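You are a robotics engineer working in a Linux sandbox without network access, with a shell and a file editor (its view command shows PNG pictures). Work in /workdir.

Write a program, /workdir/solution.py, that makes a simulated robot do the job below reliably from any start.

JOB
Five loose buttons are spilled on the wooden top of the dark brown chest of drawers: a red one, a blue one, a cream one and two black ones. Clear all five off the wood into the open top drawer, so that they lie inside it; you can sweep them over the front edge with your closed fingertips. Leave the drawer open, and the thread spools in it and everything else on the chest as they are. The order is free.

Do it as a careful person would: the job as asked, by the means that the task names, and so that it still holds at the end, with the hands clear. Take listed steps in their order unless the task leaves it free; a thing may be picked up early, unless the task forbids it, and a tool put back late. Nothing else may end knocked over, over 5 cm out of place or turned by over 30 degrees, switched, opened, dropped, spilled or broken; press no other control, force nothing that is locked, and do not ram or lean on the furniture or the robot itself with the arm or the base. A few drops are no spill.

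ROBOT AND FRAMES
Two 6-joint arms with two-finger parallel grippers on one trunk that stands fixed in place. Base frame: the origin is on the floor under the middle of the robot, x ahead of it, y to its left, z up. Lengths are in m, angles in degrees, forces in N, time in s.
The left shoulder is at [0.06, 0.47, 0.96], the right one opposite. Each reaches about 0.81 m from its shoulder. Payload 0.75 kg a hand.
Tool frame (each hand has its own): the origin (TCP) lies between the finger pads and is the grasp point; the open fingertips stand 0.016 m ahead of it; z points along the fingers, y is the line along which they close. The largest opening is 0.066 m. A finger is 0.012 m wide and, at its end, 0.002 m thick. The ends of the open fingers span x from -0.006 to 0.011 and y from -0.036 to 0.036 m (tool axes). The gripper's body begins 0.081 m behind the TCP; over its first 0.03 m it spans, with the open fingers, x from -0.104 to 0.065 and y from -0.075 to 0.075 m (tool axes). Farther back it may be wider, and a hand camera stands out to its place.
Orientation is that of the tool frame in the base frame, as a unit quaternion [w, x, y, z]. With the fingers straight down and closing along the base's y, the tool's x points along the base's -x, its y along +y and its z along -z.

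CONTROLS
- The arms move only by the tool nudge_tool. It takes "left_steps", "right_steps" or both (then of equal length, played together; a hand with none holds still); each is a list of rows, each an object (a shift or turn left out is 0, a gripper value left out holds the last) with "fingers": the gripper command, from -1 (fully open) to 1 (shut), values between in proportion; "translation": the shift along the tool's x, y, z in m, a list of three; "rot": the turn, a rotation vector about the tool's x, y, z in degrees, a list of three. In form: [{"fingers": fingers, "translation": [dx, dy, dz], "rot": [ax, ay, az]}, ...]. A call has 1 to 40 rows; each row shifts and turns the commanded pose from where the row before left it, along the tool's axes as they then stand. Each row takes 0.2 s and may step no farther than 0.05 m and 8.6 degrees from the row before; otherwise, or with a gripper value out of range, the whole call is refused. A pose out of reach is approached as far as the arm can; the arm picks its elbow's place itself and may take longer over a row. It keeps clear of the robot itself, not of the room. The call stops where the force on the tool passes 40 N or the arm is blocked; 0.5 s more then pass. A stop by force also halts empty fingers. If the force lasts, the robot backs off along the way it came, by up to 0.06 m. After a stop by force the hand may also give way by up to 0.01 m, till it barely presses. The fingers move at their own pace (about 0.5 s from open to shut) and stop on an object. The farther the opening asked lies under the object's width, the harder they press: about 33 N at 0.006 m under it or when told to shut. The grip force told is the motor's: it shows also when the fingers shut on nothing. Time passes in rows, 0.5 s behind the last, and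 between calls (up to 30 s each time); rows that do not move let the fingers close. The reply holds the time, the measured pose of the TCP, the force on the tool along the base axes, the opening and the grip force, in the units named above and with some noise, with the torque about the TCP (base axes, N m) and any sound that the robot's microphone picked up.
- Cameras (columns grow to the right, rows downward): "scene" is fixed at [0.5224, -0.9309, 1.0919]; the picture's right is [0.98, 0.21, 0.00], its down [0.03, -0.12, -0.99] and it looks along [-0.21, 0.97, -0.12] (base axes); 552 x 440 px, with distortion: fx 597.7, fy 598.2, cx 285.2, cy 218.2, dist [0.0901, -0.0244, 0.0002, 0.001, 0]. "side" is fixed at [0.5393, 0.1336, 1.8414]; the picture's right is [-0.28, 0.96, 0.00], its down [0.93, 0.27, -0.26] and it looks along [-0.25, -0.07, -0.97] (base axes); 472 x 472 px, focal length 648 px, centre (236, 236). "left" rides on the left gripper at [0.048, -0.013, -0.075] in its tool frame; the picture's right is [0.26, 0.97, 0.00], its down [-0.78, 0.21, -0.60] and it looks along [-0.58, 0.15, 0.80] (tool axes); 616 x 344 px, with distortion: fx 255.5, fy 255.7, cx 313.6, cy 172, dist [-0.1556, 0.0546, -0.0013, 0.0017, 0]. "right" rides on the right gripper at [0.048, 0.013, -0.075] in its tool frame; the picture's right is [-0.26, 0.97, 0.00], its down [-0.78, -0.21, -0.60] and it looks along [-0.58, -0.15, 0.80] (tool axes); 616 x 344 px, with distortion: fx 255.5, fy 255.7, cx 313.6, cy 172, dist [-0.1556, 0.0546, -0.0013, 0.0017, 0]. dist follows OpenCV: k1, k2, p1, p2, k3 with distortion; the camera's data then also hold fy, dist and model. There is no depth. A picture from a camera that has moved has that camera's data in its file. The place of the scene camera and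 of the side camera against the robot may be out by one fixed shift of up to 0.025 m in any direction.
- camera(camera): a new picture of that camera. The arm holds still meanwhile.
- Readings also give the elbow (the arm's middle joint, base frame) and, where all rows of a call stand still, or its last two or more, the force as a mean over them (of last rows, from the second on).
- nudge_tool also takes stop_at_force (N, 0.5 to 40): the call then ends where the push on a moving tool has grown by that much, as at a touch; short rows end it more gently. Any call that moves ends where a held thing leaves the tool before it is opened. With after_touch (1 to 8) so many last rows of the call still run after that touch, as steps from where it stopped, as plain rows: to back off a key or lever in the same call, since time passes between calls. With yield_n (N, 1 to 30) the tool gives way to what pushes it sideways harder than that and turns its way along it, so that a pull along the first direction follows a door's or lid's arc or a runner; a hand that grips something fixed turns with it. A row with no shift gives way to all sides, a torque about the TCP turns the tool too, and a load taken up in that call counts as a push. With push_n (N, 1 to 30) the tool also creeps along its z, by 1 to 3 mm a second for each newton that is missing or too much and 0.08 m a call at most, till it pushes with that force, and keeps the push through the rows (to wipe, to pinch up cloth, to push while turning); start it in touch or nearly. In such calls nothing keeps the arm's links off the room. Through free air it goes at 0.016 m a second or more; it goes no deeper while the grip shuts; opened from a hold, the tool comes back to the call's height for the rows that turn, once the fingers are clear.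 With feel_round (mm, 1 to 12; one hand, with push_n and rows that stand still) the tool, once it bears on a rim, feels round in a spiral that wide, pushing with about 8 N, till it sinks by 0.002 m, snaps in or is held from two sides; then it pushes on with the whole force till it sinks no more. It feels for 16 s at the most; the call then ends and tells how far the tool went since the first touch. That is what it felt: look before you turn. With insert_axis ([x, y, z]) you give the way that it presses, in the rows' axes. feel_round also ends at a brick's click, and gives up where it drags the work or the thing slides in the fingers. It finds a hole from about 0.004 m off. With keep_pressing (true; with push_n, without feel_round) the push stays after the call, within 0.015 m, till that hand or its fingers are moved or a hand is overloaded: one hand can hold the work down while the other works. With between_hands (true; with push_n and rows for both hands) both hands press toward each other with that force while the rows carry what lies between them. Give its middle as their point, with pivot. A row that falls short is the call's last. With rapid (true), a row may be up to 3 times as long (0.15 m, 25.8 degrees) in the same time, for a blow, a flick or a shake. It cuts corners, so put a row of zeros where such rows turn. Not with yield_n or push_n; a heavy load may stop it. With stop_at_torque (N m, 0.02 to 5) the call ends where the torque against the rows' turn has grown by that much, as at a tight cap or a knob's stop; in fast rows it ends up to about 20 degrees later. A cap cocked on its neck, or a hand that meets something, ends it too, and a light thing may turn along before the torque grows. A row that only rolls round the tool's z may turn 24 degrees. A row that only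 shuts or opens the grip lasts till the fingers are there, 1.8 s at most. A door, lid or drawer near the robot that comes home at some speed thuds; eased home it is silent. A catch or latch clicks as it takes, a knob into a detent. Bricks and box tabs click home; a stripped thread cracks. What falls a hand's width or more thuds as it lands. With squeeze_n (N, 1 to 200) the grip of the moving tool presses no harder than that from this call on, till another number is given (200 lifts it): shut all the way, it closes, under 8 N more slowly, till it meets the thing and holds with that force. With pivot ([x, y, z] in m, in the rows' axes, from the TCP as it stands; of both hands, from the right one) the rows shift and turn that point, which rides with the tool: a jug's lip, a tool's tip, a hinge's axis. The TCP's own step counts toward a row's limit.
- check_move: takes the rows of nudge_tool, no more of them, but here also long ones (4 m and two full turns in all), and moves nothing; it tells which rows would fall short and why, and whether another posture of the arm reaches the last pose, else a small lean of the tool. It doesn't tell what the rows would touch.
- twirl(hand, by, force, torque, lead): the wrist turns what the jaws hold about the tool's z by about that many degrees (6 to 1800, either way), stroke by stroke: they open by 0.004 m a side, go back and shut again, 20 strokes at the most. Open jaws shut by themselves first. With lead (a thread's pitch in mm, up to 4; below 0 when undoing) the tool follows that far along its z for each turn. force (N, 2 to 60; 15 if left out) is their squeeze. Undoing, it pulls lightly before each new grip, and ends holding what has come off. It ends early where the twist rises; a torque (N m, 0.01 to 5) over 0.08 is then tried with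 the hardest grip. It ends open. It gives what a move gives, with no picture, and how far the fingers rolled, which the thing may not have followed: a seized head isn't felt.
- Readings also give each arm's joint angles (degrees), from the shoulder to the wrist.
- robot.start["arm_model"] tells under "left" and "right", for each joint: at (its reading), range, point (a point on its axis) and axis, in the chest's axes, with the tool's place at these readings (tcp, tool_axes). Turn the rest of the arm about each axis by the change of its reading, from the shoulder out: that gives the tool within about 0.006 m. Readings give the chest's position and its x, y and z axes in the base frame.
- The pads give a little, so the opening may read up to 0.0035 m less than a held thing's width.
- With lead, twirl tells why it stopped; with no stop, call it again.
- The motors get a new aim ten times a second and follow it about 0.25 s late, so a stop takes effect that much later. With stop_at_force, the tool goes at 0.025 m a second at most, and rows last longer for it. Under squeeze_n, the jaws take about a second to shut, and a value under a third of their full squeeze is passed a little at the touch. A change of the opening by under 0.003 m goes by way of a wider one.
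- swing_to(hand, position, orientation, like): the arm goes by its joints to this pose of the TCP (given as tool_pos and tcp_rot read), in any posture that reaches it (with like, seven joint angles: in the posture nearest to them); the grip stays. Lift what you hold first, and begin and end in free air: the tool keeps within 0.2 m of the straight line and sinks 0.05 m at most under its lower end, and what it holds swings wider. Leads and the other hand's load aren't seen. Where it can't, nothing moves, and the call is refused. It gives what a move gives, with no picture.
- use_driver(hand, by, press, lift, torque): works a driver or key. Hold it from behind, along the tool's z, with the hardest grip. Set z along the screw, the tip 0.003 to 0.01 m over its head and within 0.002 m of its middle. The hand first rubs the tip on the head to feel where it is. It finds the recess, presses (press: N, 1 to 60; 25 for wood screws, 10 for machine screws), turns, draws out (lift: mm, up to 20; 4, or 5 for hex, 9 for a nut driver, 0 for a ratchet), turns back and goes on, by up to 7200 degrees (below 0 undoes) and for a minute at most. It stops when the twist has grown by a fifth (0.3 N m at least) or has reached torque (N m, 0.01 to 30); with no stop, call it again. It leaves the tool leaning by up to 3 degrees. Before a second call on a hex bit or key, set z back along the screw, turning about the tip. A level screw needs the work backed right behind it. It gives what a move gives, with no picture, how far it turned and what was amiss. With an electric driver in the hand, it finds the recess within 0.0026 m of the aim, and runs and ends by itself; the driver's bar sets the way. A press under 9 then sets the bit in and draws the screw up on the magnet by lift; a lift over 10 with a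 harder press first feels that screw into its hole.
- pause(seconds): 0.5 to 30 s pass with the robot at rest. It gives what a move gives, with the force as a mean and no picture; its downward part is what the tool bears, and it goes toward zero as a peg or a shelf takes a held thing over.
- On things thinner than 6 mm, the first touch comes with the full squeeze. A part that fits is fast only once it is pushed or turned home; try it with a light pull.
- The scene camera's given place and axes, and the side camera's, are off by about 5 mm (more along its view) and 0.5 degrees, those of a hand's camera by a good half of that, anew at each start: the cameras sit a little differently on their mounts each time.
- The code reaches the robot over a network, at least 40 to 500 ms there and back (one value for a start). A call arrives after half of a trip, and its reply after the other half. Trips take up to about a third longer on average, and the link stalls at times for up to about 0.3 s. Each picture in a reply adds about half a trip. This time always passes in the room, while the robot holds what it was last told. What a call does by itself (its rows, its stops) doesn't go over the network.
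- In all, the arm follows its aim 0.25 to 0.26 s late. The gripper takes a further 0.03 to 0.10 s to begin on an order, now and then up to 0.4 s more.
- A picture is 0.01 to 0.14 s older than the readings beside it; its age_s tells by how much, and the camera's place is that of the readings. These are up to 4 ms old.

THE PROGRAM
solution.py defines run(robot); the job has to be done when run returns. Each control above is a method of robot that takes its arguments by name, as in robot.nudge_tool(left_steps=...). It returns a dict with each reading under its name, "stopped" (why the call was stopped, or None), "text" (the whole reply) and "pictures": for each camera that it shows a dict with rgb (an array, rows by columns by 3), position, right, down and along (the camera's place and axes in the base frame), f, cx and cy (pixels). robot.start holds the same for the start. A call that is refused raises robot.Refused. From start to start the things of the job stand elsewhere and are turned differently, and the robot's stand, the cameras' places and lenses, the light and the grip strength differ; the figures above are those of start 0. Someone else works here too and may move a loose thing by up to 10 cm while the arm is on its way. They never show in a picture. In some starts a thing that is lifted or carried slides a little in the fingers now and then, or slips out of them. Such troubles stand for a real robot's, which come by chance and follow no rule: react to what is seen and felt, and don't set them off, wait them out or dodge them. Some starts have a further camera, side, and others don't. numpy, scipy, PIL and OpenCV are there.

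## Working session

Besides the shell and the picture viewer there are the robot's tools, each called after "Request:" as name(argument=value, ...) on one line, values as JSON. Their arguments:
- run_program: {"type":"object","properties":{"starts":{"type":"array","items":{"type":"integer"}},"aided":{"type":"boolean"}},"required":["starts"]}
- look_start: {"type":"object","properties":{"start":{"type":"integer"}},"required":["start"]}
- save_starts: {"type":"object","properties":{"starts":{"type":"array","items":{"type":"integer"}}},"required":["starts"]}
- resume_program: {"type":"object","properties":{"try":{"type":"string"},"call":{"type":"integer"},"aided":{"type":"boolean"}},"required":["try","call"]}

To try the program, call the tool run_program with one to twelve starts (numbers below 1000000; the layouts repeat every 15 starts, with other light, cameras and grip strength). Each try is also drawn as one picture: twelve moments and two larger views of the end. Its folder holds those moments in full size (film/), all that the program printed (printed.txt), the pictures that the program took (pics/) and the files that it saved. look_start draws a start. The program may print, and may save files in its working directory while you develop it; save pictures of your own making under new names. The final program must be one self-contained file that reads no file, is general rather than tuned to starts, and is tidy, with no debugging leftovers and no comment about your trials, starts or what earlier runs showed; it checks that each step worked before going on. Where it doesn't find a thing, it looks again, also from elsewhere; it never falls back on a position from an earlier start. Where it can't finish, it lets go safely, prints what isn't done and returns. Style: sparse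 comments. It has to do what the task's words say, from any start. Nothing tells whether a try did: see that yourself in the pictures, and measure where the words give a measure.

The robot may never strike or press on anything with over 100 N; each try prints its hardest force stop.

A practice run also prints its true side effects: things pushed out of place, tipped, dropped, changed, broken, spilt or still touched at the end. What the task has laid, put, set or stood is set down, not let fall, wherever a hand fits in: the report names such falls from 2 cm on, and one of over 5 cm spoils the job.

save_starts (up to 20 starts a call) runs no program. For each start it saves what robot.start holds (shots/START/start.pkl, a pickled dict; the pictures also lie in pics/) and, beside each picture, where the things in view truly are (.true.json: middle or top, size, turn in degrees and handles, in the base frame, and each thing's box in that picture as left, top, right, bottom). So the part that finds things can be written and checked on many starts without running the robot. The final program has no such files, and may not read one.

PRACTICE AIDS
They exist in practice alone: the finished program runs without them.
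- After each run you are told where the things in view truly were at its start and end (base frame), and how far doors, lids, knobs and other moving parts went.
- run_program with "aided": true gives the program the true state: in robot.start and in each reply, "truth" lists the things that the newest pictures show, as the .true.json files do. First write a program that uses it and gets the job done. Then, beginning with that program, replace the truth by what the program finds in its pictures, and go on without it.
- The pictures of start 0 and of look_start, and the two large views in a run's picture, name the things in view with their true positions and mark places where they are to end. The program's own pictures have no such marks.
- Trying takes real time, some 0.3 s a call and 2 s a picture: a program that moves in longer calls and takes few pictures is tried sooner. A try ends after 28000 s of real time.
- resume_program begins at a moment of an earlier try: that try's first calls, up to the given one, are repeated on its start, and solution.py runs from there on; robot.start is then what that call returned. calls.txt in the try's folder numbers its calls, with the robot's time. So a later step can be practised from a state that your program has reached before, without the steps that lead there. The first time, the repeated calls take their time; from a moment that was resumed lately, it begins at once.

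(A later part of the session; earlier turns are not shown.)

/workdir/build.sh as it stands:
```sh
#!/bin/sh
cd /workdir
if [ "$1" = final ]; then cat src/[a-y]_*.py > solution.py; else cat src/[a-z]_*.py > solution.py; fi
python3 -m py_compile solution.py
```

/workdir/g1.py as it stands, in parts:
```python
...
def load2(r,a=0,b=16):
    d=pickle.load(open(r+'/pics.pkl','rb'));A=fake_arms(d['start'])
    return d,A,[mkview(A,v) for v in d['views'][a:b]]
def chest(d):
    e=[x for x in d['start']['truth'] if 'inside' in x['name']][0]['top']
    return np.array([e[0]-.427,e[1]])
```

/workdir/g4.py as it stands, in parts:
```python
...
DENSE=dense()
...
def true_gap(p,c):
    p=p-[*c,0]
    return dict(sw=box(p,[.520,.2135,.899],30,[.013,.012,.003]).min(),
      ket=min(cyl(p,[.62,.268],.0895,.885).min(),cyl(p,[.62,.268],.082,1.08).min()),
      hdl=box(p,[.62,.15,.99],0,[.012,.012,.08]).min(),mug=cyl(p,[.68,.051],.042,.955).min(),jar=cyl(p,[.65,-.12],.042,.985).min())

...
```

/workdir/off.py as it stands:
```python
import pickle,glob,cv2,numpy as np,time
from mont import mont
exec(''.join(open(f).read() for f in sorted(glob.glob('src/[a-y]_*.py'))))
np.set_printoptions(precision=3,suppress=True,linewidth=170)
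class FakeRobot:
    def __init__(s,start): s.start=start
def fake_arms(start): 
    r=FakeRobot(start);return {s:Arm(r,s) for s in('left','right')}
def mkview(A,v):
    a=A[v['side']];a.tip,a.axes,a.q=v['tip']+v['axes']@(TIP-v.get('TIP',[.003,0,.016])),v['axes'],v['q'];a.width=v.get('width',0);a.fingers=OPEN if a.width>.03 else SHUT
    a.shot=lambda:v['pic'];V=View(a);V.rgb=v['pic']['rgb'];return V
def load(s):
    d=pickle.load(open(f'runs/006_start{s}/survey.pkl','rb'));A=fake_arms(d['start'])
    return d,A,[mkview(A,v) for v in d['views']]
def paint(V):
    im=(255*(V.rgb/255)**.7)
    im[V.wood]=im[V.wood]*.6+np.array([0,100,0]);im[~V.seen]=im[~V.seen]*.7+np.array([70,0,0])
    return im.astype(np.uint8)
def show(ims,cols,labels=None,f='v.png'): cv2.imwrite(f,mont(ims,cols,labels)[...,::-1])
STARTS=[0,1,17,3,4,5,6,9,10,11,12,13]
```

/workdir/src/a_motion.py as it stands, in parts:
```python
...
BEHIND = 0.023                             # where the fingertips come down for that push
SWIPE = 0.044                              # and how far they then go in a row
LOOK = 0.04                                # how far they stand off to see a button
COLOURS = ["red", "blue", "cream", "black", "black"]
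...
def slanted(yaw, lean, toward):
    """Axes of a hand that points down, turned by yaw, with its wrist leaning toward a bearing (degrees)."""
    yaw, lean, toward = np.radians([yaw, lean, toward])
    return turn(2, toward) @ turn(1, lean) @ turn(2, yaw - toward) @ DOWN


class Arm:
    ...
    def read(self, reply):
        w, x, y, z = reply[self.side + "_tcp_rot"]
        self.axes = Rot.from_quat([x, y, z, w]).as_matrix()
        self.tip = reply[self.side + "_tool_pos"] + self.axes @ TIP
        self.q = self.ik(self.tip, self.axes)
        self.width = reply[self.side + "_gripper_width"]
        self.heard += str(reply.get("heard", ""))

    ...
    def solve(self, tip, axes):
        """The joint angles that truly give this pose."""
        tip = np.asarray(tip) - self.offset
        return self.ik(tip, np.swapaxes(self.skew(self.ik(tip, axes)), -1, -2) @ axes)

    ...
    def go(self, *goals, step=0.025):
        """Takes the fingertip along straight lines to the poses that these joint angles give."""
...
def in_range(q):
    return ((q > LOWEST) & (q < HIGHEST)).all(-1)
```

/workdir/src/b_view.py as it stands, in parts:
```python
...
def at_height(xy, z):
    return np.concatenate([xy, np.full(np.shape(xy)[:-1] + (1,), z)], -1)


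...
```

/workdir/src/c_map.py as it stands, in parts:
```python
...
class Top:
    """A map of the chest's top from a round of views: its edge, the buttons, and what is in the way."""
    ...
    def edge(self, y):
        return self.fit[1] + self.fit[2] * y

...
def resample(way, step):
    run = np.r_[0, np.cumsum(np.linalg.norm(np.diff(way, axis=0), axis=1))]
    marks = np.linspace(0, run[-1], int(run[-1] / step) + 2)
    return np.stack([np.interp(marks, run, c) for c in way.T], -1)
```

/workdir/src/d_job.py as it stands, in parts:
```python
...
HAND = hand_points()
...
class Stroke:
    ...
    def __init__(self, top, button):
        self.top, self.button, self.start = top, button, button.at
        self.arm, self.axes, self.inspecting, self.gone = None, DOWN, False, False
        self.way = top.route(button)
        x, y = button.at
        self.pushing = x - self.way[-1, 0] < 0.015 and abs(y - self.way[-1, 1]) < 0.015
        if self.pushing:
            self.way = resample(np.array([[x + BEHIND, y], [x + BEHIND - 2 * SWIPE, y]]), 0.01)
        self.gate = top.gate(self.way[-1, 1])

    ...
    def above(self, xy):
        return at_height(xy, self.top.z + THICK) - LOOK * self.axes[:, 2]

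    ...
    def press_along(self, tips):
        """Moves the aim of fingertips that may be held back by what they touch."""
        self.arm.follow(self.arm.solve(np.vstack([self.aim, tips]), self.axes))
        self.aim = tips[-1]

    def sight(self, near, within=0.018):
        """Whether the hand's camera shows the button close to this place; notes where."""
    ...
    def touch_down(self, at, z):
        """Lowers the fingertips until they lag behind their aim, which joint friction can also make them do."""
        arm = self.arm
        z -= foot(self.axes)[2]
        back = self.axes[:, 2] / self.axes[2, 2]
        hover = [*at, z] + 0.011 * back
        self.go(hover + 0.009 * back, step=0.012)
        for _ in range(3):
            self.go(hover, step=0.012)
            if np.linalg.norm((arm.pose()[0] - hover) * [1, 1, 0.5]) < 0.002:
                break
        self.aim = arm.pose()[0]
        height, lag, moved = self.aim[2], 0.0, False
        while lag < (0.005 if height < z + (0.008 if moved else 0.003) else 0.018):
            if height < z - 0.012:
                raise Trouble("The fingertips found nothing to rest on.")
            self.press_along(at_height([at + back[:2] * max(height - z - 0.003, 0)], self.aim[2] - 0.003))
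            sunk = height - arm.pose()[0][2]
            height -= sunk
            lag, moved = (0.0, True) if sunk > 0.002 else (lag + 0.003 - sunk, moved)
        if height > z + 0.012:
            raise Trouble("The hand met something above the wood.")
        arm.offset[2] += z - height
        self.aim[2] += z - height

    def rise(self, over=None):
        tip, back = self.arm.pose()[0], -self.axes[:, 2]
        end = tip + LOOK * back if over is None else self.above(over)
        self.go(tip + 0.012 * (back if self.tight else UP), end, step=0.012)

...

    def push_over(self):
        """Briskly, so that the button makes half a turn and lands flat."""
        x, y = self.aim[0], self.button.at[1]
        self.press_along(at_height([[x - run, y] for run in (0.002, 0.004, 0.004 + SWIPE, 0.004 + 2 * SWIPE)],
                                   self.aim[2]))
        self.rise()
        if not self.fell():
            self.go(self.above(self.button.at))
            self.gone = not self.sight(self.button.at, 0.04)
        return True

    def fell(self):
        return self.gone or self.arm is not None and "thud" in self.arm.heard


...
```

View /workdir/runs/014_start138/film.png

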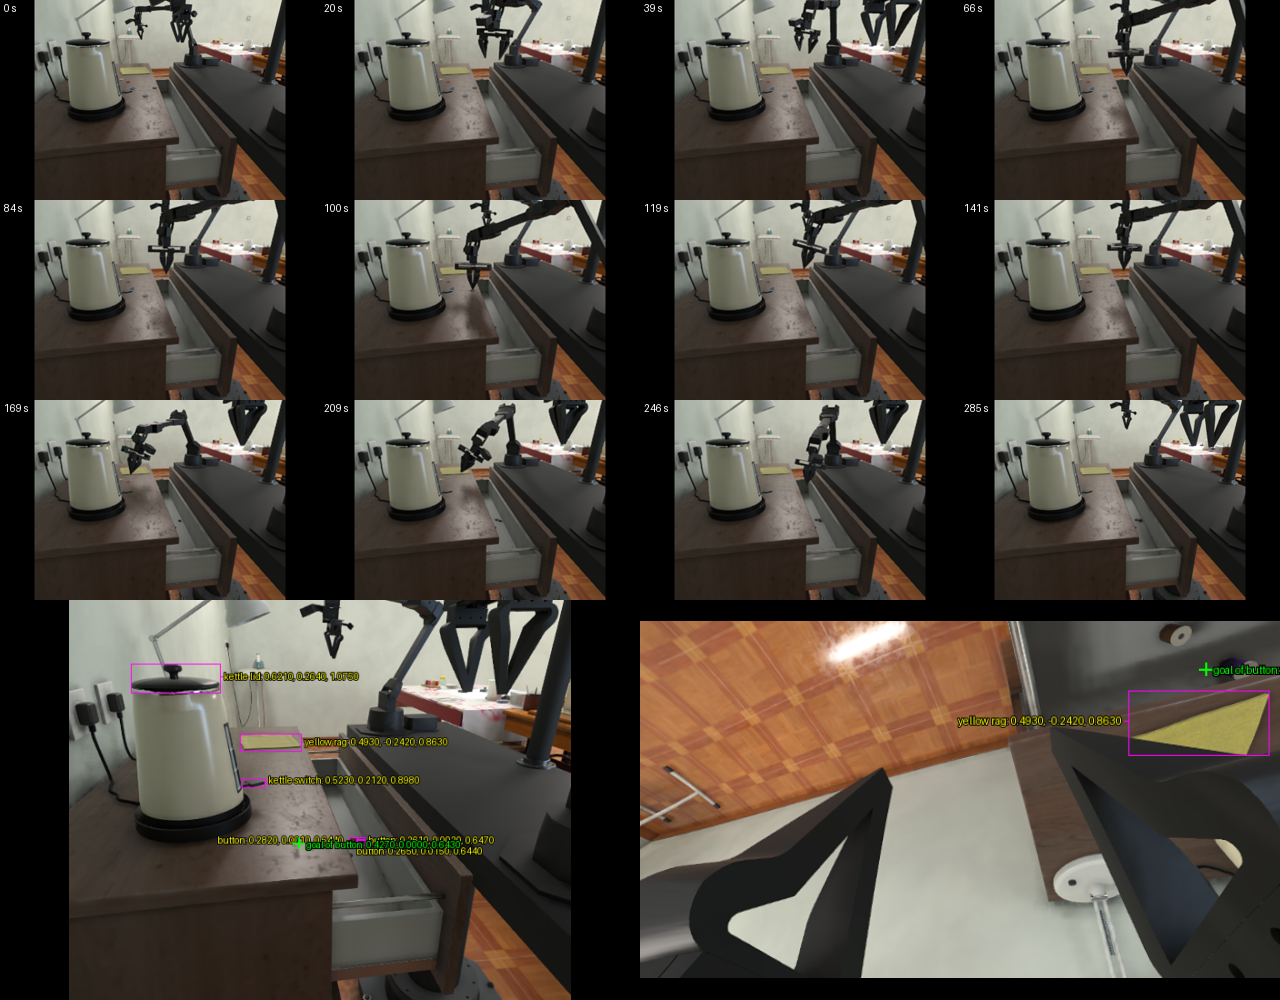

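Request:
run_program(starts=[221,236,251,266,281,296], aided=true)

```text
start 221: the program ran to its end; ended at 354 s after 240 calls; force stops 0; side effects: none; picture: runs/015_start221/film.png
truly, at the start (base frame, m): button middle [0.495, 0.019, 0.862], turned -150.0 degrees; top chest drawer inside top [0.427, 0.1, 0.643], turned -90.0 degrees; button middle [0.419, -0.021, 0.862], turned -40.0 degrees; button middle [0.451, 0.184, 0.862], turned -173.0 degrees; button middle [0.608, 0.134, 0.862], turned -79.0 degrees; button middle [0.503, 0.323, 0.862], turned 42.0 degrees; kettle switch middle [0.524, 0.312, 0.898], turned to 0.0 degrees (shut 0.0, open 14.0); kettle lid middle [0.621, 0.364, 1.075], turned to -0.0 degrees (shut 0.0, open 82.0); kettle middle [0.62, 0.336, 0.974], turned -90.0 degrees; kettle base middle [0.62, 0.368, 0.871], turned -90.0 degrees; mug middle [0.68, 0.132, 0.907], turned -90.0 degrees; lid middle [0.65, -0.02, 0.974], turned -90.0 degrees; top chest drawer middle [0.364, 0.1, 0.691], slid to 0.18 (shut 0.0, open 0.343); yerba jar middle [0.65, -0.02, 0.919], turned -90.0 degrees; thread spool middle [0.387, 0.31, 0.665], turned 95.0 degrees; yellow rag middle [0.493, -0.142, 0.863], its own corners [[0.404, -0.07, 0.863], [0.422, -0.227, 0.863], [0.578, -0.212, 0.866], [0.561, -0.056, 0.863]], 100% lying open
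truly, at the end (base frame, m): button middle [0.468, -0.082, 0.644], turned -14.0 degrees; top chest drawer inside top [0.427, 0.1, 0.643], turned -90.0 degrees; button middle [0.321, 0.01, 0.644], turned -130.0 degrees; button middle [0.381, 0.125, 0.644], turned 100.0 degrees; button middle [0.416, 0.145, 0.644], turned -21.0 degrees; button middle [0.35, 0.353, 0.644], turned -159.0 degrees; kettle switch middle [0.524, 0.312, 0.898], turned to 0.0 degrees (shut 0.0, open 14.0); kettle lid middle [0.621, 0.364, 1.075], turned to -0.0 degrees (shut 0.0, open 82.0); kettle middle [0.62, 0.336, 0.974], turned -90.0 degrees; kettle base middle [0.62, 0.368, 0.871], turned -90.0 degrees
truly, parts that move: kettle switch turns from 0 (shut) to 14 (open) degrees: 0 at the start, 0 to 0 on the way, 0 at the end; kettle lid turns from 0 (shut) to 82 (open) degrees: -0 at the start, -0 to -0 on the way, -0 at the end; top chest drawer slides from 0 (shut) to 343 (open) mm: 180 at the start, 180 to 180 on the way, 180 at the end; desk lamp switch slides from 0 (shut) to 2 (open) mm: -0 at the start, -0 to -0 on the way, -0 at the end
All five buttons are swept into the drawer.

start 236: the program ran to its end; ended at 324 s after 242 calls; force stops 0; side effects: none; picture: runs/015_start236/film.png
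truly, at the start (base frame, m): button middle [0.495, 0.019, 0.862], turned -150.0 degrees; top chest drawer inside top [0.427, 0.1, 0.643], turned -90.0 degrees; button middle [0.419, -0.021, 0.862], turned -40.0 degrees; button middle [0.451, 0.184, 0.862], turned -173.0 degrees; button middle [0.608, 0.134, 0.862], turned -79.0 degrees; button middle [0.503, 0.323, 0.862], turned 42.0 degrees; kettle switch middle [0.524, 0.312, 0.898], turned to 0.0 degrees (shut 0.0, open 14.0); kettle lid middle [0.621, 0.364, 1.075], turned to -0.0 degrees (shut 0.0, open 82.0); kettle middle [0.62, 0.336, 0.974], turned -90.0 degrees; kettle base middle [0.62, 0.368, 0.871], turned -90.0 degrees
truly, at the end (base frame, m): button middle [0.332, 0.032, 0.644], turned -41.0 degrees; top chest drawer inside top [0.427, 0.1, 0.643], turned -90.0 degrees; button middle [0.39, 0.011, 0.644], turned -119.0 degrees; button middle [0.276, -0.216, 0.644], turned 81.0 degrees; button middle [0.333, 0.056, 0.654], turned 72.0 degrees; button middle [0.264, 0.398, 0.644], turned 96.0 degrees; kettle switch middle [0.524, 0.312, 0.898], turned to 0.0 degrees (shut 0.0, open 14.0); kettle lid middle [0.621, 0.364, 1.075], turned to -0.0 degrees (shut 0.0, open 82.0); kettle middle [0.62, 0.336, 0.974], turned -90.0 degrees; kettle base middle [0.62, 0.368, 0.871], turned -90.0 degrees
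truly, parts that move: kettle switch turns from 0 (shut) to 14 (open) degrees: 0 at the start, 0 to 0 on the way, 0 at the end; kettle lid turns from 0 (shut) to 82 (open) degrees: -0 at the start, -0 to -0 on the way, -0 at the end; top chest drawer slides from 0 (shut) to 343 (open) mm: 180 at the start, 180 to 180 on the way, 180 at the end; desk lamp switch slides from 0 (shut) to 2 (open) mm: -0 at the start, -0 to -0 on the way, -0 at the end
All five buttons are swept into the drawer.

start 251: the program ran to its end; ended at 349 s after 241 calls; force stops 0; side effects: none; picture: runs/015_start251/film.png
truly, at the start (base frame, m): button middle [0.495, 0.019, 0.862], turned -150.0 degrees; top chest drawer inside top [0.427, 0.1, 0.643], turned -90.0 degrees; button middle [0.419, -0.021, 0.862], turned -40.0 degrees; button middle [0.451, 0.184, 0.862], turned -173.0 degrees; button middle [0.608, 0.134, 0.862], turned -79.0 degrees; button middle [0.503, 0.323, 0.862], turned 42.0 degrees; yellow rag middle [0.493, -0.142, 0.863], its own corners [[0.404, -0.07, 0.863], [0.422, -0.227, 0.863], [0.578, -0.212, 0.866], [0.561, -0.056, 0.863]], 100% lying open; kettle switch middle [0.524, 0.312, 0.898], turned to 0.0 degrees (shut 0.0, open 14.0); lid middle [0.65, -0.02, 0.974], turned -90.0 degrees; kettle lid middle [0.621, 0.364, 1.075], turned to -0.0 degrees (shut 0.0, open 82.0); yerba jar middle [0.65, -0.02, 0.919], turned -90.0 degrees; kettle middle [0.62, 0.336, 0.974], turned -90.0 degrees; thread spool middle [0.367, -0.07, 0.665], turned -120.0 degrees; top chest drawer middle [0.364, 0.1, 0.691], slid to 0.18 (shut 0.0, open 0.343); thread spool middle [0.457, 0.04, 0.665], turned 78.0 degrees; kettle base middle [0.62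, 0.368, 0.871], turned -90.0 degrees
truly, at the end (base frame, m): button middle [0.504, 0.057, 0.644], turned 31.0 degrees; top chest drawer inside top [0.427, 0.1, 0.643], turned -90.0 degrees; button middle [0.269, 0.008, 0.644], turned -120.0 degrees; button middle [0.29, 0.171, 0.644], turned 162.0 degrees; button middle [0.281, 0.091, 0.644], turned -77.0 degrees; button middle [0.3, 0.4, 0.644], turned 115.0 degrees; kettle switch middle [0.524, 0.312, 0.898], turned to 0.0 degrees (shut 0.0, open 14.0); kettle lid middle [0.621, 0.364, 1.075], turned to -0.0 degrees (shut 0.0, open 82.0); kettle middle [0.62, 0.336, 0.974], turned -90.0 degrees; kettle base middle [0.62, 0.368, 0.871], turned -90.0 degrees
truly, parts that move: kettle switch turns from 0 (shut) to 14 (open) degrees: 0 at the start, 0 to 0 on the way, 0 at the end; kettle lid turns from 0 (shut) to 82 (open) degrees: -0 at the start, -0 to -0 on the way, -0 at the end; top chest drawer slides from 0 (shut) to 343 (open) mm: 180 at the start, 180 to 180 on the way, 180 at the end; desk lamp switch slides from 0 (shut) to 2 (open) mm: -0 at the start, -0 to -0 on the way, -0 at the end
All five buttons are swept into the drawer.

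start 266: the program ran to its end; ended at 389 s after 248 calls; force stops 0; side effects: none; picture: runs/015_start266/film.png
truly, at the start (base frame, m): button middle [0.495, 0.019, 0.862], turned -150.0 degrees; top chest drawer inside top [0.427, 0.1, 0.643], turned -90.0 degrees; button middle [0.419, -0.021, 0.862], turned -40.0 degrees; button middle [0.451, 0.184, 0.862], turned -173.0 degrees; button middle [0.608, 0.134, 0.862], turned -79.0 degrees; button middle [0.503, 0.323, 0.862], turned 42.0 degrees; kettle switch middle [0.524, 0.312, 0.898], turned to 0.0 degrees (shut 0.0, open 14.0); kettle lid middle [0.621, 0.364, 1.075], turned to -0.0 degrees (shut 0.0, open 82.0); kettle middle [0.62, 0.336, 0.974], turned -90.0 degrees; kettle base middle [0.62, 0.368, 0.871], turned -90.0 degrees; mug middle [0.68, 0.132, 0.907], turned -90.0 degrees; top chest drawer middle [0.364, 0.1, 0.691], slid to 0.18 (shut 0.0, open 0.343); thread spool middle [0.387, 0.31, 0.665], turned 95.0 degrees; lid middle [0.65, -0.02, 0.974], turned -90.0 degrees; yerba jar middle [0.65, -0.02, 0.919], turned -90.0 degrees
truly, at the end (base frame, m): button middle [0.356, 0.067, 0.654], turned -64.0 degrees; top chest drawer inside top [0.427, 0.1, 0.643], turned -90.0 degrees; button middle [0.368, 0.041, 0.644], turned -179.0 degrees; button middle [0.303, 0.088, 0.644], turned 58.0 degrees; button middle [0.49, 0.175, 0.654], turned -1.0 degrees; button middle [0.354, 0.457, 0.654], turned 59.0 degrees; kettle switch middle [0.524, 0.312, 0.898], turned to 0.0 degrees (shut 0.0, open 14.0); kettle lid middle [0.621, 0.364, 1.075], turned to -0.0 degrees (shut 0.0, open 82.0); kettle middle [0.62, 0.336, 0.974], turned -90.0 degrees; kettle base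 middle [0.62, 0.368, 0.871], turned -90.0 degrees
truly, parts that move: kettle switch turns from 0 (shut) to 14 (open) degrees: 0 at the start, 0 to 0 on the way, 0 at the end; kettle lid turns from 0 (shut) to 82 (open) degrees: -0 at the start, -0 to -0 on the way, -0 at the end; top chest drawer slides from 0 (shut) to 343 (open) mm: 180 at the start, 180 to 180 on the way, 180 at the end; desk lamp switch slides from 0 (shut) to 2 (open) mm: -0 at the start, -0 to -0 on the way, -0 at the end
All five buttons are swept into the drawer.

start 281: the program ran to its end; ended at 397 s after 262 calls; force stops 0; side effects: none; picture: runs/015_start281/film.png
truly, at the start (base frame, m): button middle [0.495, 0.019, 0.862], turned -150.0 degrees; top chest drawer inside top [0.427, 0.1, 0.643], turned -90.0 degrees; button middle [0.419, -0.021, 0.862], turned -40.0 degrees; button middle [0.451, 0.184, 0.862], turned -173.0 degrees; button middle [0.608, 0.134, 0.862], turned -79.0 degrees; button middle [0.503, 0.323, 0.862], turned 42.0 degrees; yellow rag middle [0.493, -0.142, 0.863], its own corners [[0.404, -0.07, 0.863], [0.422, -0.227, 0.863], [0.578, -0.212, 0.866], [0.561, -0.056, 0.863]], 100% lying open; kettle switch middle [0.524, 0.312, 0.898], turned to 0.0 degrees (shut 0.0, open 14.0); kettle lid middle [0.621, 0.364, 1.075], turned to -0.0 degrees (shut 0.0, open 82.0); lid middle [0.65, -0.02, 0.974], turned -90.0 degrees; yerba jar middle [0.65, -0.02, 0.919], turned -90.0 degrees; kettle middle [0.62, 0.336, 0.974], turned -90.0 degrees; thread spool middle [0.367, -0.07, 0.665], turned -120.0 degrees; top chest drawer middle [0.364, 0.1, 0.691], slid to 0.18 (shut 0.0, open 0.343); thread spool middle [0.457, 0.04,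 0.665], turned 78.0 degrees; mug middle [0.68, 0.132, 0.907], turned -90.0 degrees
truly, at the end (base frame, m): button middle [0.41, 0.032, 0.644], turned 52.0 degrees; top chest drawer inside top [0.427, 0.1, 0.643], turned -90.0 degrees; button middle [0.394, 0.055, 0.644], turned -161.0 degrees; button middle [0.359, 0.18, 0.644], turned 20.0 degrees; button middle [0.29, 0.104, 0.644], turned -75.0 degrees; button middle [0.29, 0.414, 0.644], turned 77.0 degrees; kettle switch middle [0.524, 0.312, 0.898], turned to 0.0 degrees (shut 0.0, open 14.0); kettle lid middle [0.621, 0.364, 1.075], turned to -0.0 degrees (shut 0.0, open 82.0); kettle middle [0.62, 0.336, 0.974], turned -90.0 degrees; kettle base middle [0.62, 0.368, 0.871], turned -90.0 degrees
truly, parts that move: kettle switch turns from 0 (shut) to 14 (open) degrees: 0 at the start, 0 to 0 on the way, 0 at the end; kettle lid turns from 0 (shut) to 82 (open) degrees: -0 at the start, -0 to -0 on the way, -0 at the end; top chest drawer slides from 0 (shut) to 343 (open) mm: 180 at the start, 180 to 180 on the way, 180 at the end; desk lamp switch slides from 0 (shut) to 2 (open) mm: -0 at the start, -0 to -0 on the way, -0 at the end
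All five buttons are swept into the drawer.

start 296: the program ran to its end; ended at 313 s after 250 calls; force stops 0; side effects: none; picture: runs/015_start296/film.png
truly, at the start (base frame, m): button middle [0.495, 0.019, 0.862], turned -150.0 degrees; top chest drawer inside top [0.427, 0.1, 0.643], turned -90.0 degrees; button middle [0.419, -0.021, 0.862], turned -40.0 degrees; button middle [0.451, 0.184, 0.862], turned -173.0 degrees; button middle [0.608, 0.134, 0.862], turned -79.0 degrees; button middle [0.503, 0.323, 0.862], turned 42.0 degrees; yellow rag middle [0.493, -0.142, 0.863], its own corners [[0.404, -0.07, 0.863], [0.422, -0.227, 0.863], [0.578, -0.212, 0.866], [0.561, -0.056, 0.863]], 100% lying open; kettle switch middle [0.523, 0.313, 0.898], turned to 0.0 degrees (shut 0.0, open 14.0); kettle lid middle [0.621, 0.365, 1.075], turned to -0.0 degrees (shut 0.0, open 82.0); kettle middle [0.62, 0.337, 0.974], turned -90.0 degrees; lid middle [0.65, -0.02, 0.974], turned -90.0 degrees; yerba jar middle [0.65, -0.02, 0.919], turned -90.0 degrees; kettle base middle [0.62, 0.368, 0.871], turned -90.0 degrees; thread spool middle [0.367, -0.07, 0.665], turned -120.0 degrees; top chest drawer middle [0.364, 0.1, 0.691], slid to 0.18 (shut 0.0, open 0.343); thread spool middle [0.457, 0.04, 0.665], turned 78.0 degrees
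truly, at the end (base frame, m): button middle [0.304, 0.093, 0.644], turned 49.0 degrees; top chest drawer inside top [0.427, 0.1, 0.643], turned -90.0 degrees; button middle [0.33, 0.026, 0.644], turned -135.0 degrees; button middle [0.275, 0.093, 0.644], turned 179.0 degrees; button middle [0.3, 0.072, 0.646], turned -87.0 degrees; button middle [0.271, 0.451, 0.644], turned 112.0 degrees; kettle switch middle [0.523, 0.313, 0.898], turned to 0.0 degrees (shut 0.0, open 14.0); kettle lid middle [0.621, 0.365, 1.075], turned to -0.0 degrees (shut 0.0, open 82.0); kettle middle [0.62, 0.337, 0.974], turned -90.0 degrees; kettle base middle [0.62, 0.368, 0.871], turned -90.0 degrees
truly, parts that move: kettle switch turns from 0 (shut) to 14 (open) degrees: 0 at the start, 0 to 0 on the way, 0 at the end; kettle lid turns from 0 (shut) to 82 (open) degrees: -0 at the start, -0 to -0 on the way, -0 at the end; top chest drawer slides from 0 (shut) to 343 (open) mm: 180 at the start, 180 to 180 on the way, 180 at the end; desk lamp switch slides from 0 (shut) to 2 (open) mm: -0 at the start, -0 to -0 on the way, -0 at the end
All five buttons are swept into the drawer.
```

```bash
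cd /workdir && for r in runs/014_* runs/015_*; do echo -n "$r "; grep -E "^(DRAW|PUSH|  ->|  TROUBLE|SURVEY)" $r/log.txt | awk '/^SURVEY/{printf "S "} /^DRAW/{printf (/TIGHT/?"t":"D")} /^PUSH/{printf "P"} /^  ->/{printf "%s%s ", substr($2,1,1), (/thud/?"":"'"'"'")} END{print ""}'; done; for r in runs/015_*; do echo $r; awk '/^(DRAW|PUSH|SURVEY)/{t=/TIGHT/} t' $r/log.txt | grep -v -E "INSPECT|->  *True" | cut -c1-220; done
```

```text
runs/014_start136 S DT' PT DT' PT DT' PT DT' PT DT' PT S 
runs/014_start138 S PT DT' PT DT' PT DT' PT DT' PT S 
runs/014_start139 S PT DT' PT DT' PT DT' PT DT' PT S 
runs/014_start140 S DT' PT DT' PT DT' PT DT' PT DT' PT S 
runs/014_start141 S DT' PT DT' PT DT' PT DT' PT DT' PT S 
runs/014_start142 S PT PF' S DT' PT DT' PT DT' DT' PT PT S 
runs/015_start221 S DT' PT DT' PT DT' PT tT' tT' PT DT' PT S 
runs/015_start236 S DT' PT DT' PT DT' PT tT' tT' PT DT' PT S 
runs/015_start251 S DT' PT DT' PT DT' PT tT' tT' PT DT' PT S 
runs/015_start266 S DT' PT DT' PT DT' PT tT' tT' PT DT' PT S 
runs/015_start281 S DT' PT DT' PT DT' PT tF' S DT' PT DT' PT S 
runs/015_start296 S DT' PT DT' PT DT' PT tT' tT' PT DT' PT S 
runs/015_start221
DRAW [501.8 324.1] -> [408.1 395. ] 'left' [-180.   35.  190.] [0. 0.] TIGHT
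  sight pic 31 exp [501.8 324.1] got [503.6 326.3] tip [478.  321.5 893.8] ('truth', '[503. 323. 862.]')
DRAW [501.8 324.1] -> [408.1 395. ] 'left' [-180.   35.  190.] [0. 0.] TIGHT
  sight pic 32 exp [501.8 324.1] got [503.2 326.4] tip [480.8 319.7 893.8] ('truth', '[503. 323. 862.]')
  down [503.2 326.4] aim [503.2 326.4 859.2] tip [507.  325.6 863.4] offset [-1.2  0.2 -3.6] 1,-0,21 -2,-0,11 0,-0,7 1,-0,4 1,-0,1 2,-1,0 4,-1,0
  sight pic 33 exp [503.2 326.4] got [506.2 324.6] tip [507.  325.6 863.4] ('truth', '[506. 322. 862.]')
  sight pic 34 exp [410.6 395.1] got [413.2 392.7] tip [387.6 390.8 899.2] ('truth', '[413. 390. 862.]')
runs/015_start236
DRAW [500.4 324.4] -> [405.9 400. ] 'left' [-150.   35.  210.] [0. 0.] TIGHT
  sight pic 31 exp [500.4 324.4] got [500.8 329. ] tip [481.5 312.5 897.8] ('truth', '[503. 323. 862.]')
DRAW [500.4 324.4] -> [405.9 400. ] 'left' [-180.   35.  190.] [0. 0.] TIGHT
  sight pic 32 exp [500.4 324.4] got [503.1 328.4] tip [477.7 321.3 896.6] ('truth', '[503. 323. 862.]')
  down [503.1 328.4] aim [503.1 328.4 862.4] tip [505.5 326.3 868.1] offset [-0.5  1.   1.5] 1,-1,20 1,0,12 2,1,10 -1,-0,5 0,-2,2 1,-2,1 2,-2,0 2,-2,0
  sight pic 33 exp [503.1 328.4] got [505.1 327.8] tip [505.5 326.3 868.1] ('truth', '[505. 323. 862.]')
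  sight pic 34 exp [408.7 396.1] got [410.3 397.5] tip [385.2 390.3 902.1] ('truth', '[410. 393. 862.]')
runs/015_start251
DRAW [501.4 323.3] -> [412.7 400. ] 'left' [-150.   35.  210.] [0. 0.] TIGHT
  sight pic 31 exp [501.4 323.3] got [500.9 326.2] tip [480.5 312.2 895.1] ('truth', '[503. 323. 862.]')
DRAW [501.4 323.3] -> [412.7 395. ] 'left' [-180.   35.  190.] [0. 0.] TIGHT
  sight pic 32 exp [501.4 323.3] got [502.6 325. ] tip [478.7 318.4 894.9] ('truth', '[503. 323. 862.]')
  down [502.6 325. ] aim [502.6 325.  857.3] tip [505.2 324.8 864.1] offset [-1.2 -0.2 -3. ] 0,-1,20 -0,-0,11 1,1,8 1,1,6 1,0,4 0,-0,-0 2,-0,-0 3,-0,0
  sight pic 33 exp [502.6 325. ] got [504.6 325. ] tip [505.2 324.8 864.1] ('truth', '[506. 323. 862.]')
  sight pic 34 exp [414.6 393.4] got [416.7 393.3] tip [390.6 389.7 898.3] ('truth', '[417. 391. 862.]')
runs/015_start266
DRAW [502.2 325. ] -> [412. 400.] 'left' [-150.   35.  210.] [0. 0.] TIGHT
  sight pic 31 exp [502.2 325. ] got [501.5 325.4] tip [482.3 315.9 896.3] ('truth', '[503. 323. 862.]')
DRAW [502.2 325. ] -> [412. 395.] 'left' [-180.   35.  190.] [0. 0.] TIGHT
  sight pic 32 exp [502.2 325. ] got [502.2 324.1] tip [478.7 317.7 896.4] ('truth', '[503. 323. 862.]')
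  down [502.2 324.1] aim [502.2 324.1 859. ] tip [505.  322.9 866. ] offset [-1.   0.4 -0.6] 2,2,23 0,-0,11 1,0,7 1,-0,4 0,0,1 2,-1,1 2,-1,0 3,-1,0
  sight pic 33 exp [502.2 324.1] got [504.2 325.1] tip [505.  322.9 866. ] ('truth', '[504. 323. 862.]')
  sight pic 34 exp [414.7 391.8] got [414.4 392.9] tip [390.6 387.  899.2] ('truth', '[415. 392. 862.]')
runs/015_start281
DRAW [500.1 323.4] -> [411.2 395. ] 'left' [-150.   35.  210.] [0. 0.] TIGHT
  sight pic 31 exp [500.1 323.4] got None tip [479.6 313.5 897.9] ('truth', '[437. 320. 862.]')
  -> False black 
runs/015_start296
DRAW [499.3 323.3] -> [405.8 400. ] 'left' [-180.   35.  190.] [0. 0.] TIGHT
  sight pic 31 exp [499.3 323.3] got [501.8 324.9] tip [476.4 316.7 896.5] ('truth', '[503. 323. 862.]')
DRAW [499.3 323.3] -> [405.8 400. ] 'left' [-180.   35.  190.] [0. 0.] TIGHT
  sight pic 32 exp [499.3 323.3] got [501.8 325.5] tip [475.  322.1 897.9] ('truth', '[503. 323. 862.]')
  down [501.8 325.5] aim [501.8 325.5 864. ] tip [503.3 324.4 868.9] offset [-0.7  0.3  1.9] 1,-4,21 2,1,13 -1,-0,9 0,-1,7 -0,-2,3 1,-1,1 1,-1,0 1,-1,0
  sight pic 33 exp [501.8 325.5] got [502.9 326.4] tip [503.3 324.4 868.9] ('truth', '[505. 323. 862.]')
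  sight pic 34 exp [406.2 397.6] got [409.2 397.3] tip [382.  391.8 903.9] ('truth', '[410. 396. 862.]')
```

```bash
cd /workdir && cat g4.py && cat g1.py && cat h3.py
```

```text
from g1 import *
import sys
def dense():
    P=[]
    for h in np.arange(0.004,0.0601,0.002):
        for x in np.linspace(-1,1,7):
            for y in np.linspace(-1,1,15):
                if abs(x)==1 or abs(y)==1: P.append([x*(.0043+.2*h),y*(.0022+.46*h),-h])
    return np.vstack([P,HAND[HAND[:,2]<-.06]])
DENSE=dense()
def box(p,c,ang,half):
    q=(p-c)@turn(2,np.radians(ang));return np.linalg.norm(np.maximum(abs(q)-half,0),axis=-1)
def cyl(p,c,r,top):
    return np.hypot(np.maximum(np.linalg.norm(p[...,:2]-c,axis=-1)-r,0),np.maximum(p[...,2]-top,0))
def true_gap(p,c):
    p=p-[*c,0]
    return dict(sw=box(p,[.520,.2135,.899],30,[.013,.012,.003]).min(),
      ket=min(cyl(p,[.62,.268],.0895,.885).min(),cyl(p,[.62,.268],.082,1.08).min()),
      hdl=box(p,[.62,.15,.99],0,[.012,.012,.08]).min(),mug=cyl(p,[.68,.051],.042,.955).min(),jar=cyl(p,[.65,-.12],.042,.985).min())

AX=np.array([slanted(*s) for s in SLANTS])
def trial(T,A,c,xy):
    T.buttons=[Button(np.array(xy)+c,'black',1)];s=Stroke(T,T.buttons[0])
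    try: s.choose_hand(list(A.values()),None,[])
    except Trouble: return None
    ax=s.axes;m=at_height(s.way+s.beside,.864);tips=np.vstack([m-l*ax[:,2] for l in (0,.02,LOOK)])
    g=true_gap(tips[:,None]+DENSE@ax.T,c);k=min(g,key=g.get)
    return '%s%d(%s%d,%d,%d)'%(k,g[k]*1e3,s.arm.side[0],*SLANTS[((AX-ax)**2).sum((1,2)).argmin()])
def one(r):
    d,A,V=load2(r);T=Top(list(A.values()),V);c=chest(d)
    return ' '.join([r[14:]]+[str(trial(T,A,c,xy)) for xy in [(.503,.223),(.491,.205),(.478,.242),(.51,.18),(.505,.195),(.59,-.11),(.505,.25)]])
if __name__=='__main__':
  import multiprocessing as mp
  with mp.Pool(4) as p: print('\n'.join(p.map(one,RUNS)))
from off import *
import sys,os
RUNS=sorted(sum([glob.glob(f'runs/0{k}_*') for k in('09',10,11,12,13,14,15,16)],[]))
def load2(r,a=0,b=16):
    d=pickle.load(open(r+'/pics.pkl','rb'));A=fake_arms(d['start'])
    return d,A,[mkview(A,v) for v in d['views'][a:b]]
def chest(d):
    e=[x for x in d['start']['truth'] if 'inside' in x['name']][0]['top']
    return np.array([e[0]-.427,e[1]])
from g4 import *
import re
def one(a):
    r,i=a
    d,A,V=load2(r);T=Top(list(A.values()),V);c=chest(d)
    b=min(T.buttons,key=lambda b:np.linalg.norm(b.at-c-[.503,.223]));true=np.array([.503,.223])
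    for v in d['views'][16:i]:
        if v['width']<.03: mkview(A,v)
    def plan():
        s=Stroke(T,b);s.choose_hand(list(A.values()),None,[]);ax=s.axes
        m=at_height(s.way+s.beside+true+c-b.at,.864);tips=np.vstack([m-l*ax[:,2] for l in (0,.02,LOOK)])
        g=true_gap(tips[:,None]+DENSE@ax.T,c)
        return s,str({k:round(x*1e3) for k,x in g.items() if x<.04})+str(SLANTS[((AX-ax)**2).sum((1,2)).argmin()])+str(s.beside*1e3)
    s,t0=plan();v=d['views'][i];arm=A[v['side']];arm.twist,arm.offset=v['twist'],v['offset'];mkview(A,v);s.arm=arm
    ok=s.inspect();s,t1=plan();print(r,ok,t0,'->',t1)
    ims=[]
    for k in range(4,12,2):
        S=T.space[...,k]==0;im=np.zeros(S.shape+(3,),np.uint8);im[S]=(200,200,200)
        z=12;im=cv2.resize(im,None,fx=z,fy=z,interpolation=0)
        def px(p): q=((np.array(p[:2])+b.at-true-T.grid[0,0])/CELL+.5)*z;return int(q[1]),int(q[0])
        cv2.polylines(im,[np.array([px(p) for p in [(.503,.217),(.515,.197),(.537,.21),(.524,.23)]])],True,(255,0,0),1)
        cv2.circle(im,px((.62,.268)),int(.0895/CELL*z),(0,255,0),1);cv2.circle(im,px((.503,.223)),int(.011/CELL*z),(0,0,255),1)
        p=px((.47,.17));ims.append(im[p[1]:p[1]+216,p[0]:p[0]+360])
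    return ims
show(one(('runs/011_start116',33))+one(('runs/010_start11',63)),4,[25,35,45,55]*2)
```

```bash
cd /workdir && cat > i1.py <<'E'
from g4 import *
d,A,V=load2('runs/015_start221');T=Top(list(A.values()),V);c=chest(d)
def gap(s,xy):
    ax=slanted(*s);tips=np.array([[*(np.array(xy)+c),.864]])-np.array([0,.02,.04])[:,None]*ax[:,2]
    g=true_gap(tips[:,None]+DENSE@ax.T,c);low=(tips[0]+HAND@ax.T)[HAND[:,2]<-.06][:,2].min()-.86
    q=A['left'].solve(tips[0],ax)
    return {k:round(x*1e3,1) for k,x in g.items() if x<.045},round(low*1e3),in_range(q),np.degrees(q).round()
for s in [(-180,35,190),(-180,35,170),(-180,35,150),(150,35,150),(150,35,130),(120,35,130),(-180,30,150),(150,30,130),(-150,35,210),(-150,35,150),(-120,35,130),(-90,35,130),(-90,40,130),(-120,40,150)]:
    print(s,gap(s,(.503,.223)),gap(s,(.5068,.223))[0])
E
python3 i1.py
```

```text
(-180, 35, 190) ({'sw': np.float64(8.2), 'ket': np.float64(32.9)}, 17, np.True_, array([-27.,  26., 105.,  44.,  28., 114.])) {'sw': np.float64(4.7), 'ket': np.float64(29.4)}
(-180, 35, 170) ({'sw': np.float64(8.1), 'ket': np.float64(29.9)}, 17, np.False_, array([-21.,  24., 109.,  20.,  14., 139.])) {'sw': np.float64(4.7), 'ket': np.float64(26.1)}
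(-180, 35, 150) ({'sw': np.float64(5.9), 'ket': np.float64(20.3)}, 20, np.False_, array([ -14.,   24.,  110.,  -42.,   15., -159.])) {'sw': np.float64(2.5), 'ket': np.float64(16.5)}
(150, 35, 150) ({'sw': np.float64(11.1), 'ket': np.float64(22.4)}, 18, np.False_, array([ -14.,   24.,  110.,  -42.,   15., -128.])) {'sw': np.float64(8.0), 'ket': np.float64(18.7)}
(150, 35, 130) ({'sw': np.float64(9.9), 'ket': np.float64(5.1)}, 17, np.True_, array([  -8.,   27.,  105.,  -52.,   30., -118.])) {'sw': np.float64(6.9), 'ket': np.float64(1.3)}
(120, 35, 130) ({'sw': np.float64(12.6), 'ket': np.float64(0.0)}, 17, np.True_, array([ -7.,  27., 105., -52.,  30., -88.])) {'sw': np.float64(10.9), 'ket': np.float64(0.0)}
(-180, 30, 150) ({'sw': np.float64(3.8), 'ket': np.float64(12.9)}, 33, np.False_, array([ -14.,   25.,  106.,  -25.,   22., -177.])) {'sw': np.float64(0.6), 'ket': np.float64(9.1)}
(150, 30, 130) ({'sw': np.float64(7.6), 'ket': np.float64(0.7)}, 31, np.True_, array([  -9.,   27.,  102.,  -39.,   33., -132.])) {'sw': np.float64(4.4), 'ket': np.float64(0.0)}
(-150, 35, 210) ({'sw': np.float64(5.9), 'ket': np.float64(33.4)}, 18, np.True_, array([-32.,  31.,  96.,  44.,  44.,  85.])) {'sw': np.float64(2.9), 'ket': np.float64(29.9)}
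(-150, 35, 150) ({'sw': np.float64(6.1), 'ket': np.float64(17.8)}, 31, np.False_, array([-14.,  24., 109., -40.,  15., 169.])) {'sw': np.float64(4.0), 'ket': np.float64(14.1)}
(-120, 35, 130) ({'sw': np.float64(5.6), 'ket': np.float64(0.9)}, 33, np.True_, array([ -8.,  26., 104., -51.,  30., 149.])) {'sw': np.float64(3.7), 'ket': np.float64(0.0)}
(-90, 35, 130) ({'sw': np.float64(7.1), 'ket': np.float64(0.0)}, 36, np.True_, array([ -8.,  27., 104., -51.,  30., 119.])) {'sw': np.float64(5.3), 'ket': np.float64(0.0)}
(-90, 40, 130) ({'sw': np.float64(9.7), 'ket': np.float64(5.2)}, 27, np.True_, array([ -7.,  26., 107., -65.,  29., 134.])) {'sw': np.float64(7.9), 'ket': np.float64(1.4)}
(-120, 40, 150) ({'sw': np.float64(9.1), 'ket': np.float64(27.4)}, 25, np.False_, array([-14.,  23., 113., -72.,  11., 171.])) {'sw': np.float64(5.8), 'ket': np.float64(23.7)}
```

```bash
cd /workdir && cut -c1-220 runs/014_start142/log.txt
```

```text
SURVEY pic 16 z [855.9 389.   -2.5] [('black', '[406.9  27.1]', 0.9), ('black', '[504.  -26.9]', 0.88), ('blue', '[422.6 -25.6]', 0.82), ('cream', '[565. -52.]', 0.75), ('red', '[516.7 -86.4]', 0.71)] [('[-2.3 -0.6 -2.3]
PUSH [429.9  27.1] -> [341.9  27.1] 'right' [ 90.  18. 230.] [23.  0.] 
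  sight pic 16 exp [406.9  27.1] got [407.1  31.1] tip [402.3  18.4 898.5] ('truth', '[407.  23. 862.]')
  down [430.1  31.1] aim [429.1  30.  851.8] tip [428.6  33.  857.3] offset [ 0.2  0.  -4.3] -2,-4,11 0,-2,3 -3,-1,0 -2,1,-0 -2,2,0
  sight pic 17 exp [407.1  31.1] got [406.5  25. ] tip [428.6  33.  857.3] ('truth', '[407.  23. 862.]')
  sight pic 18 exp [406.5  25. ] got [404.9  26.4] tip [396.1  16.7 890.8] ('truth', '[407.  23. 862.]')
  down [427.9  26.4] aim [427.9  26.4 850.6] tip [428.5  26.2 857.3] offset [ 0.2  0.  -4.4] 4,3,28 1,4,16 -3,-6,6 1,3,14 -0,0,9 1,1,6 1,1,5 1,0,2 0,-0,0 1,-0,-0 1,-0,0
  sight pic 19 exp [404.9  26.4] got [406.6  25.6] tip [428.5  26.2 857.3] ('truth', '[407.  23. 862.]')
  -> True black thud
PUSH [445.6 -25.6] -> [357.6 -25.6] 'right' [ 90.  12. 230.] [23.  0.] 
  sight pic 20 exp [422.6 -25.6] got None tip [419.7 -29.  905.9] ('truth', '[443. -87. 862.]')
  -> False blue 
SURVEY pic 31 z [855.9 389.   -2.5] [('black', '[504.3 -28.2]', 0.84), ('blue', '[443.2 -83.3]', 0.78), ('cream', '[564.9 -51. ]', 0.78), ('red', '[516.4 -85.6]', 0.71)] [('[-2.2 -0.7 -2.3]', '[-0.1 -0.5 -1.4]'), ('[-2.1
DRAW [443.2 -83.3] -> [409. -70.] 'right' [ 90.   6. 170.] [ 1.7 -0.8] 
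  sight pic 31 exp [443.2 -83.3] got [444.5 -82.5] tip [440.4 -82.4 899.8] ('truth', '[443. -87. 862.]')
  down [446.1 -83.3] aim [445.7 -83.2 854.8] tip [446.  -82.2 860.1] offset [ 0.3  0.5 -3.3] -1,-0,11 -0,-1,4 -1,-0,1 -1,0,0 -0,1,0
  sight pic 32 exp [444.5 -82.5] got [444.5 -83.5] tip [446.  -82.2 860.1] ('truth', '[445. -86. 862.]')
  sight pic 33 exp [410.8 -70.4] got [410.2 -73.1] tip [405.7 -68.8 897.6] ('truth', '[410. -76. 862.]')
  -> True blue 
PUSH [433.2 -73.1] -> [345.2 -73.1] 'right' [ 90.   6. 170.] [23.  0.] 
  sight pic 34 exp [410.2 -73.1] got [410.2 -73.1] tip [406.9 -72.1 904.3] ('truth', '[410. -76. 862.]')
  down [433.2 -73.1] aim [433.2 -73.1 849.5] tip [433.6 -73.2 856.1] offset [ 0.3  0.5 -4.1] 1,1,20 -2,-0,8 1,1,7 0,0,3 0,-0,0 0,-0,0 0,-0,0
  sight pic 35 exp [410.2 -73.1] got [411.8 -74.6] tip [433.6 -73.2 856.1] ('truth', '[410. -76. 862.]')
  -> True blue thud
DRAW [504.3 -28.2] -> [409.  -5.] 'right' [120.  18. 230.] [0.1 3.9] 
  sight pic 36 exp [504.3 -28.2] got [503.5 -28.9] tip [497.3 -37.9 897.9] ('truth', '[504. -32. 862.]')
  down [503.6 -25. ] aim [503.6 -25.  853. ] tip [504.8 -23.6 860.9] offset [ 0.3  0.5 -3.2] 0,1,21 1,0,13 -1,-1,8 -0,1,6 0,1,4 2,2,3 1,1,0 1,1,-0 1,1,0
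  sight pic 37 exp [503.5 -28.9] got [504.3 -27. ] tip [504.8 -23.6 860.9] ('truth', '[505. -31. 862.]')
  sight pic 38 exp [413.1  -6. ] got [413.2  -6.8] tip [403.6 -13.3 892.3] ('truth', '[414. -12. 862.]')
  -> True black 
PUSH [436.2  -6.8] -> [348.2  -6.8] 'right' [ 90.  12. 230.] [23.  0.] 
  sight pic 39 exp [413.2  -6.8] got [412.9  -7.6] tip [409.5 -10.9 900. ] ('truth', '[414. -12. 862.]')
  down [435.9  -7.6] aim [435.9  -7.6 852.3] tip [434.   -5.3 856.8] offset [ 0.3  0.5 -3.8] -2,-4,18 1,0,11 -2,1,5 -1,4,4 -2,2,0 -2,2,0 -2,2,0
  sight pic 40 exp [412.9  -7.6] got [414.1  -9. ] tip [434.   -5.3 856.8] ('truth', '[414. -12. 862.]')
  -> True black thud
DRAW [516.4 -85.6] -> [409. -20.] 'right' [ 90.  18. 190.] [2.1 2.1] 
  sight pic 41 exp [516.4 -85.6] got [516.8 -87.1] tip [504.7 -86.5 898.2] ('truth', '[517. -91. 862.]')
  down [518.8 -85. ] aim [518.8 -85.  856.4] tip [520.3 -84.  860.7] offset [ 0.3  0.5 -4.5] 1,-1,19 1,-0,11 -1,-1,5 -0,1,4 -1,-0,0 0,0,0 2,1,0
  sight pic 42 exp [516.8 -87.1] got [518.6 -87.6] tip [520.3 -84.  860.7] ('truth', '[519. -90. 862.]')
  sight pic 43 exp [411.8 -20.8] got [413.4 -22.1] tip [398.6 -20.6 892.5] ('truth', '[415. -27. 862.]')
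  -> True red 
DRAW [564.9 -51. ] -> [409.  15.] 'right' [120.  30. 190.] [ 3.5 -2.5] 
  sight pic 44 exp [564.9 -51. ] got [565.1 -50.3] tip [545.7 -52.3 894.5] ('truth', '[565. -57. 862.]')
  down [568.6 -52.8] aim [568.6 -52.8 856.4] tip [570.8 -50.1 861.6] offset [ 0.3  0.5 -5.7] -1,-0,18 -1,-1,10 -2,-1,7 -1,0,3 1,1,1 2,2,1 2,3,0
  sight pic 45 exp [565.1 -50.3] got [566.3 -50.5] tip [570.8 -50.1 861.6] ('truth', '[567. -56. 862.]')
  sight pic 46 exp [412.3  15.5] got [412.3  11.6] tip [394.7   9.1 890.8] ('truth', '[414.   5. 862.]')
  -> True cream 
PUSH [435.3  11.6] -> [347.3  11.6] 'right' [ 90.  18. 210.] [23.  0.] 
  sight pic 47 exp [412.3  11.6] got [412.1   8.6] tip [403.8   6.  902.7] ('truth', '[414.   5. 862.]')
  down [435.1   8.6] aim [435.1   8.6 847.9] tip [437.7   9.5 857.1] offset [ 0.3  0.5 -4.9] 0,3,21 -5,-4,7 1,2,14 1,-1,12 2,1,10 2,2,8 3,3,7 2,0,3 2,1,1 3,1,0 3,1,0
  sight pic 48 exp [412.1   8.6] got [414.   7.] tip [437.7   9.5 857.1] ('truth', '[414.   5. 862.]')
  -> True cream thud
PUSH [436.4 -22.1] -> [348.4 -22.1] 'left' [-90.  18. 130.] [23.  0.] 
  sight pic 49 exp [413.4 -22.1] got [415.5 -24.5] tip [408.7 -12.  897.2] ('truth', '[415. -27. 862.]')
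  down [438.5 -24.5] aim [438.5 -24.5 850.3] tip [438.5 -25.4 857.3] offset [-0.1 -0.5 -4.4] -2,2,15 1,1,8 -0,1,4 -1,0,2 -1,-0,0 -0,-1,0 -0,-1,0
  sight pic 50 exp [415.5 -24.5] got [415.3 -21.7] tip [438.5 -25.4 857.3] ('truth', '[415. -27. 862.]')
  -> True red thud
SURVEY pic 61 z [855.9 389.   -2.5] [] [('[-2.3 -0.6 -2.4]', '[ 0.  -0.  -1.5]'), ('[-1.9  0.6 -1.7]', '[0.4 0.  3.4]')]
```

```bash
cd /workdir && python3 - <<'E'
p='src/d_job.py'; s=open(p).read()
s=s.replace("""            self.way = resample(np.array([[x + BEHIND, y], [x + BEHIND - 2 * SWIPE, y]]), 0.01)
""","""            self.way = resample(np.array([[x + BEHIND, y], [top.edge(y) - 0.01, y]]), 0.01)
""")
old=s[s.index("    def push_over(self):"):s.index("    def fell(self):")]
new='''    def push_over(self):
        y = self.button.at[1]
        way = resample(np.array([self.aim[:2], [self.aim[0] - 0.004, y], [self.way[-1, 0], y]]), 0.005)
        self.press_along(at_height(way[1:], self.aim[2]))
        self.rise()
        if not self.fell():
            self.go(self.above(self.button.at))
            self.gone = not self.sight(self.button.at, 0.04)
        return True

'''
s=s.replace(old,new)
s=s.replace("""            self.press_along(at_height([at + back[:2] * max(height - z - 0.003, 0)], self.aim[2] - 0.003))
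""","""            short = max(height - z - 0.003, min(lag, 0.003), 0)   # a leaning hand creeps ahead as it presses
            self.press_along(at_height([at + short * back[:2]], self.aim[2] - 0.003))
""")
open(p,'w').write(s)
p='src/a_motion.py'; s=open(p).read()
s=s.replace("SWIPE = 0.044                              # and how far they then go in a row\n","")
open(p,'w').write(s)
E
./build.sh
```

```text
(no output)
```

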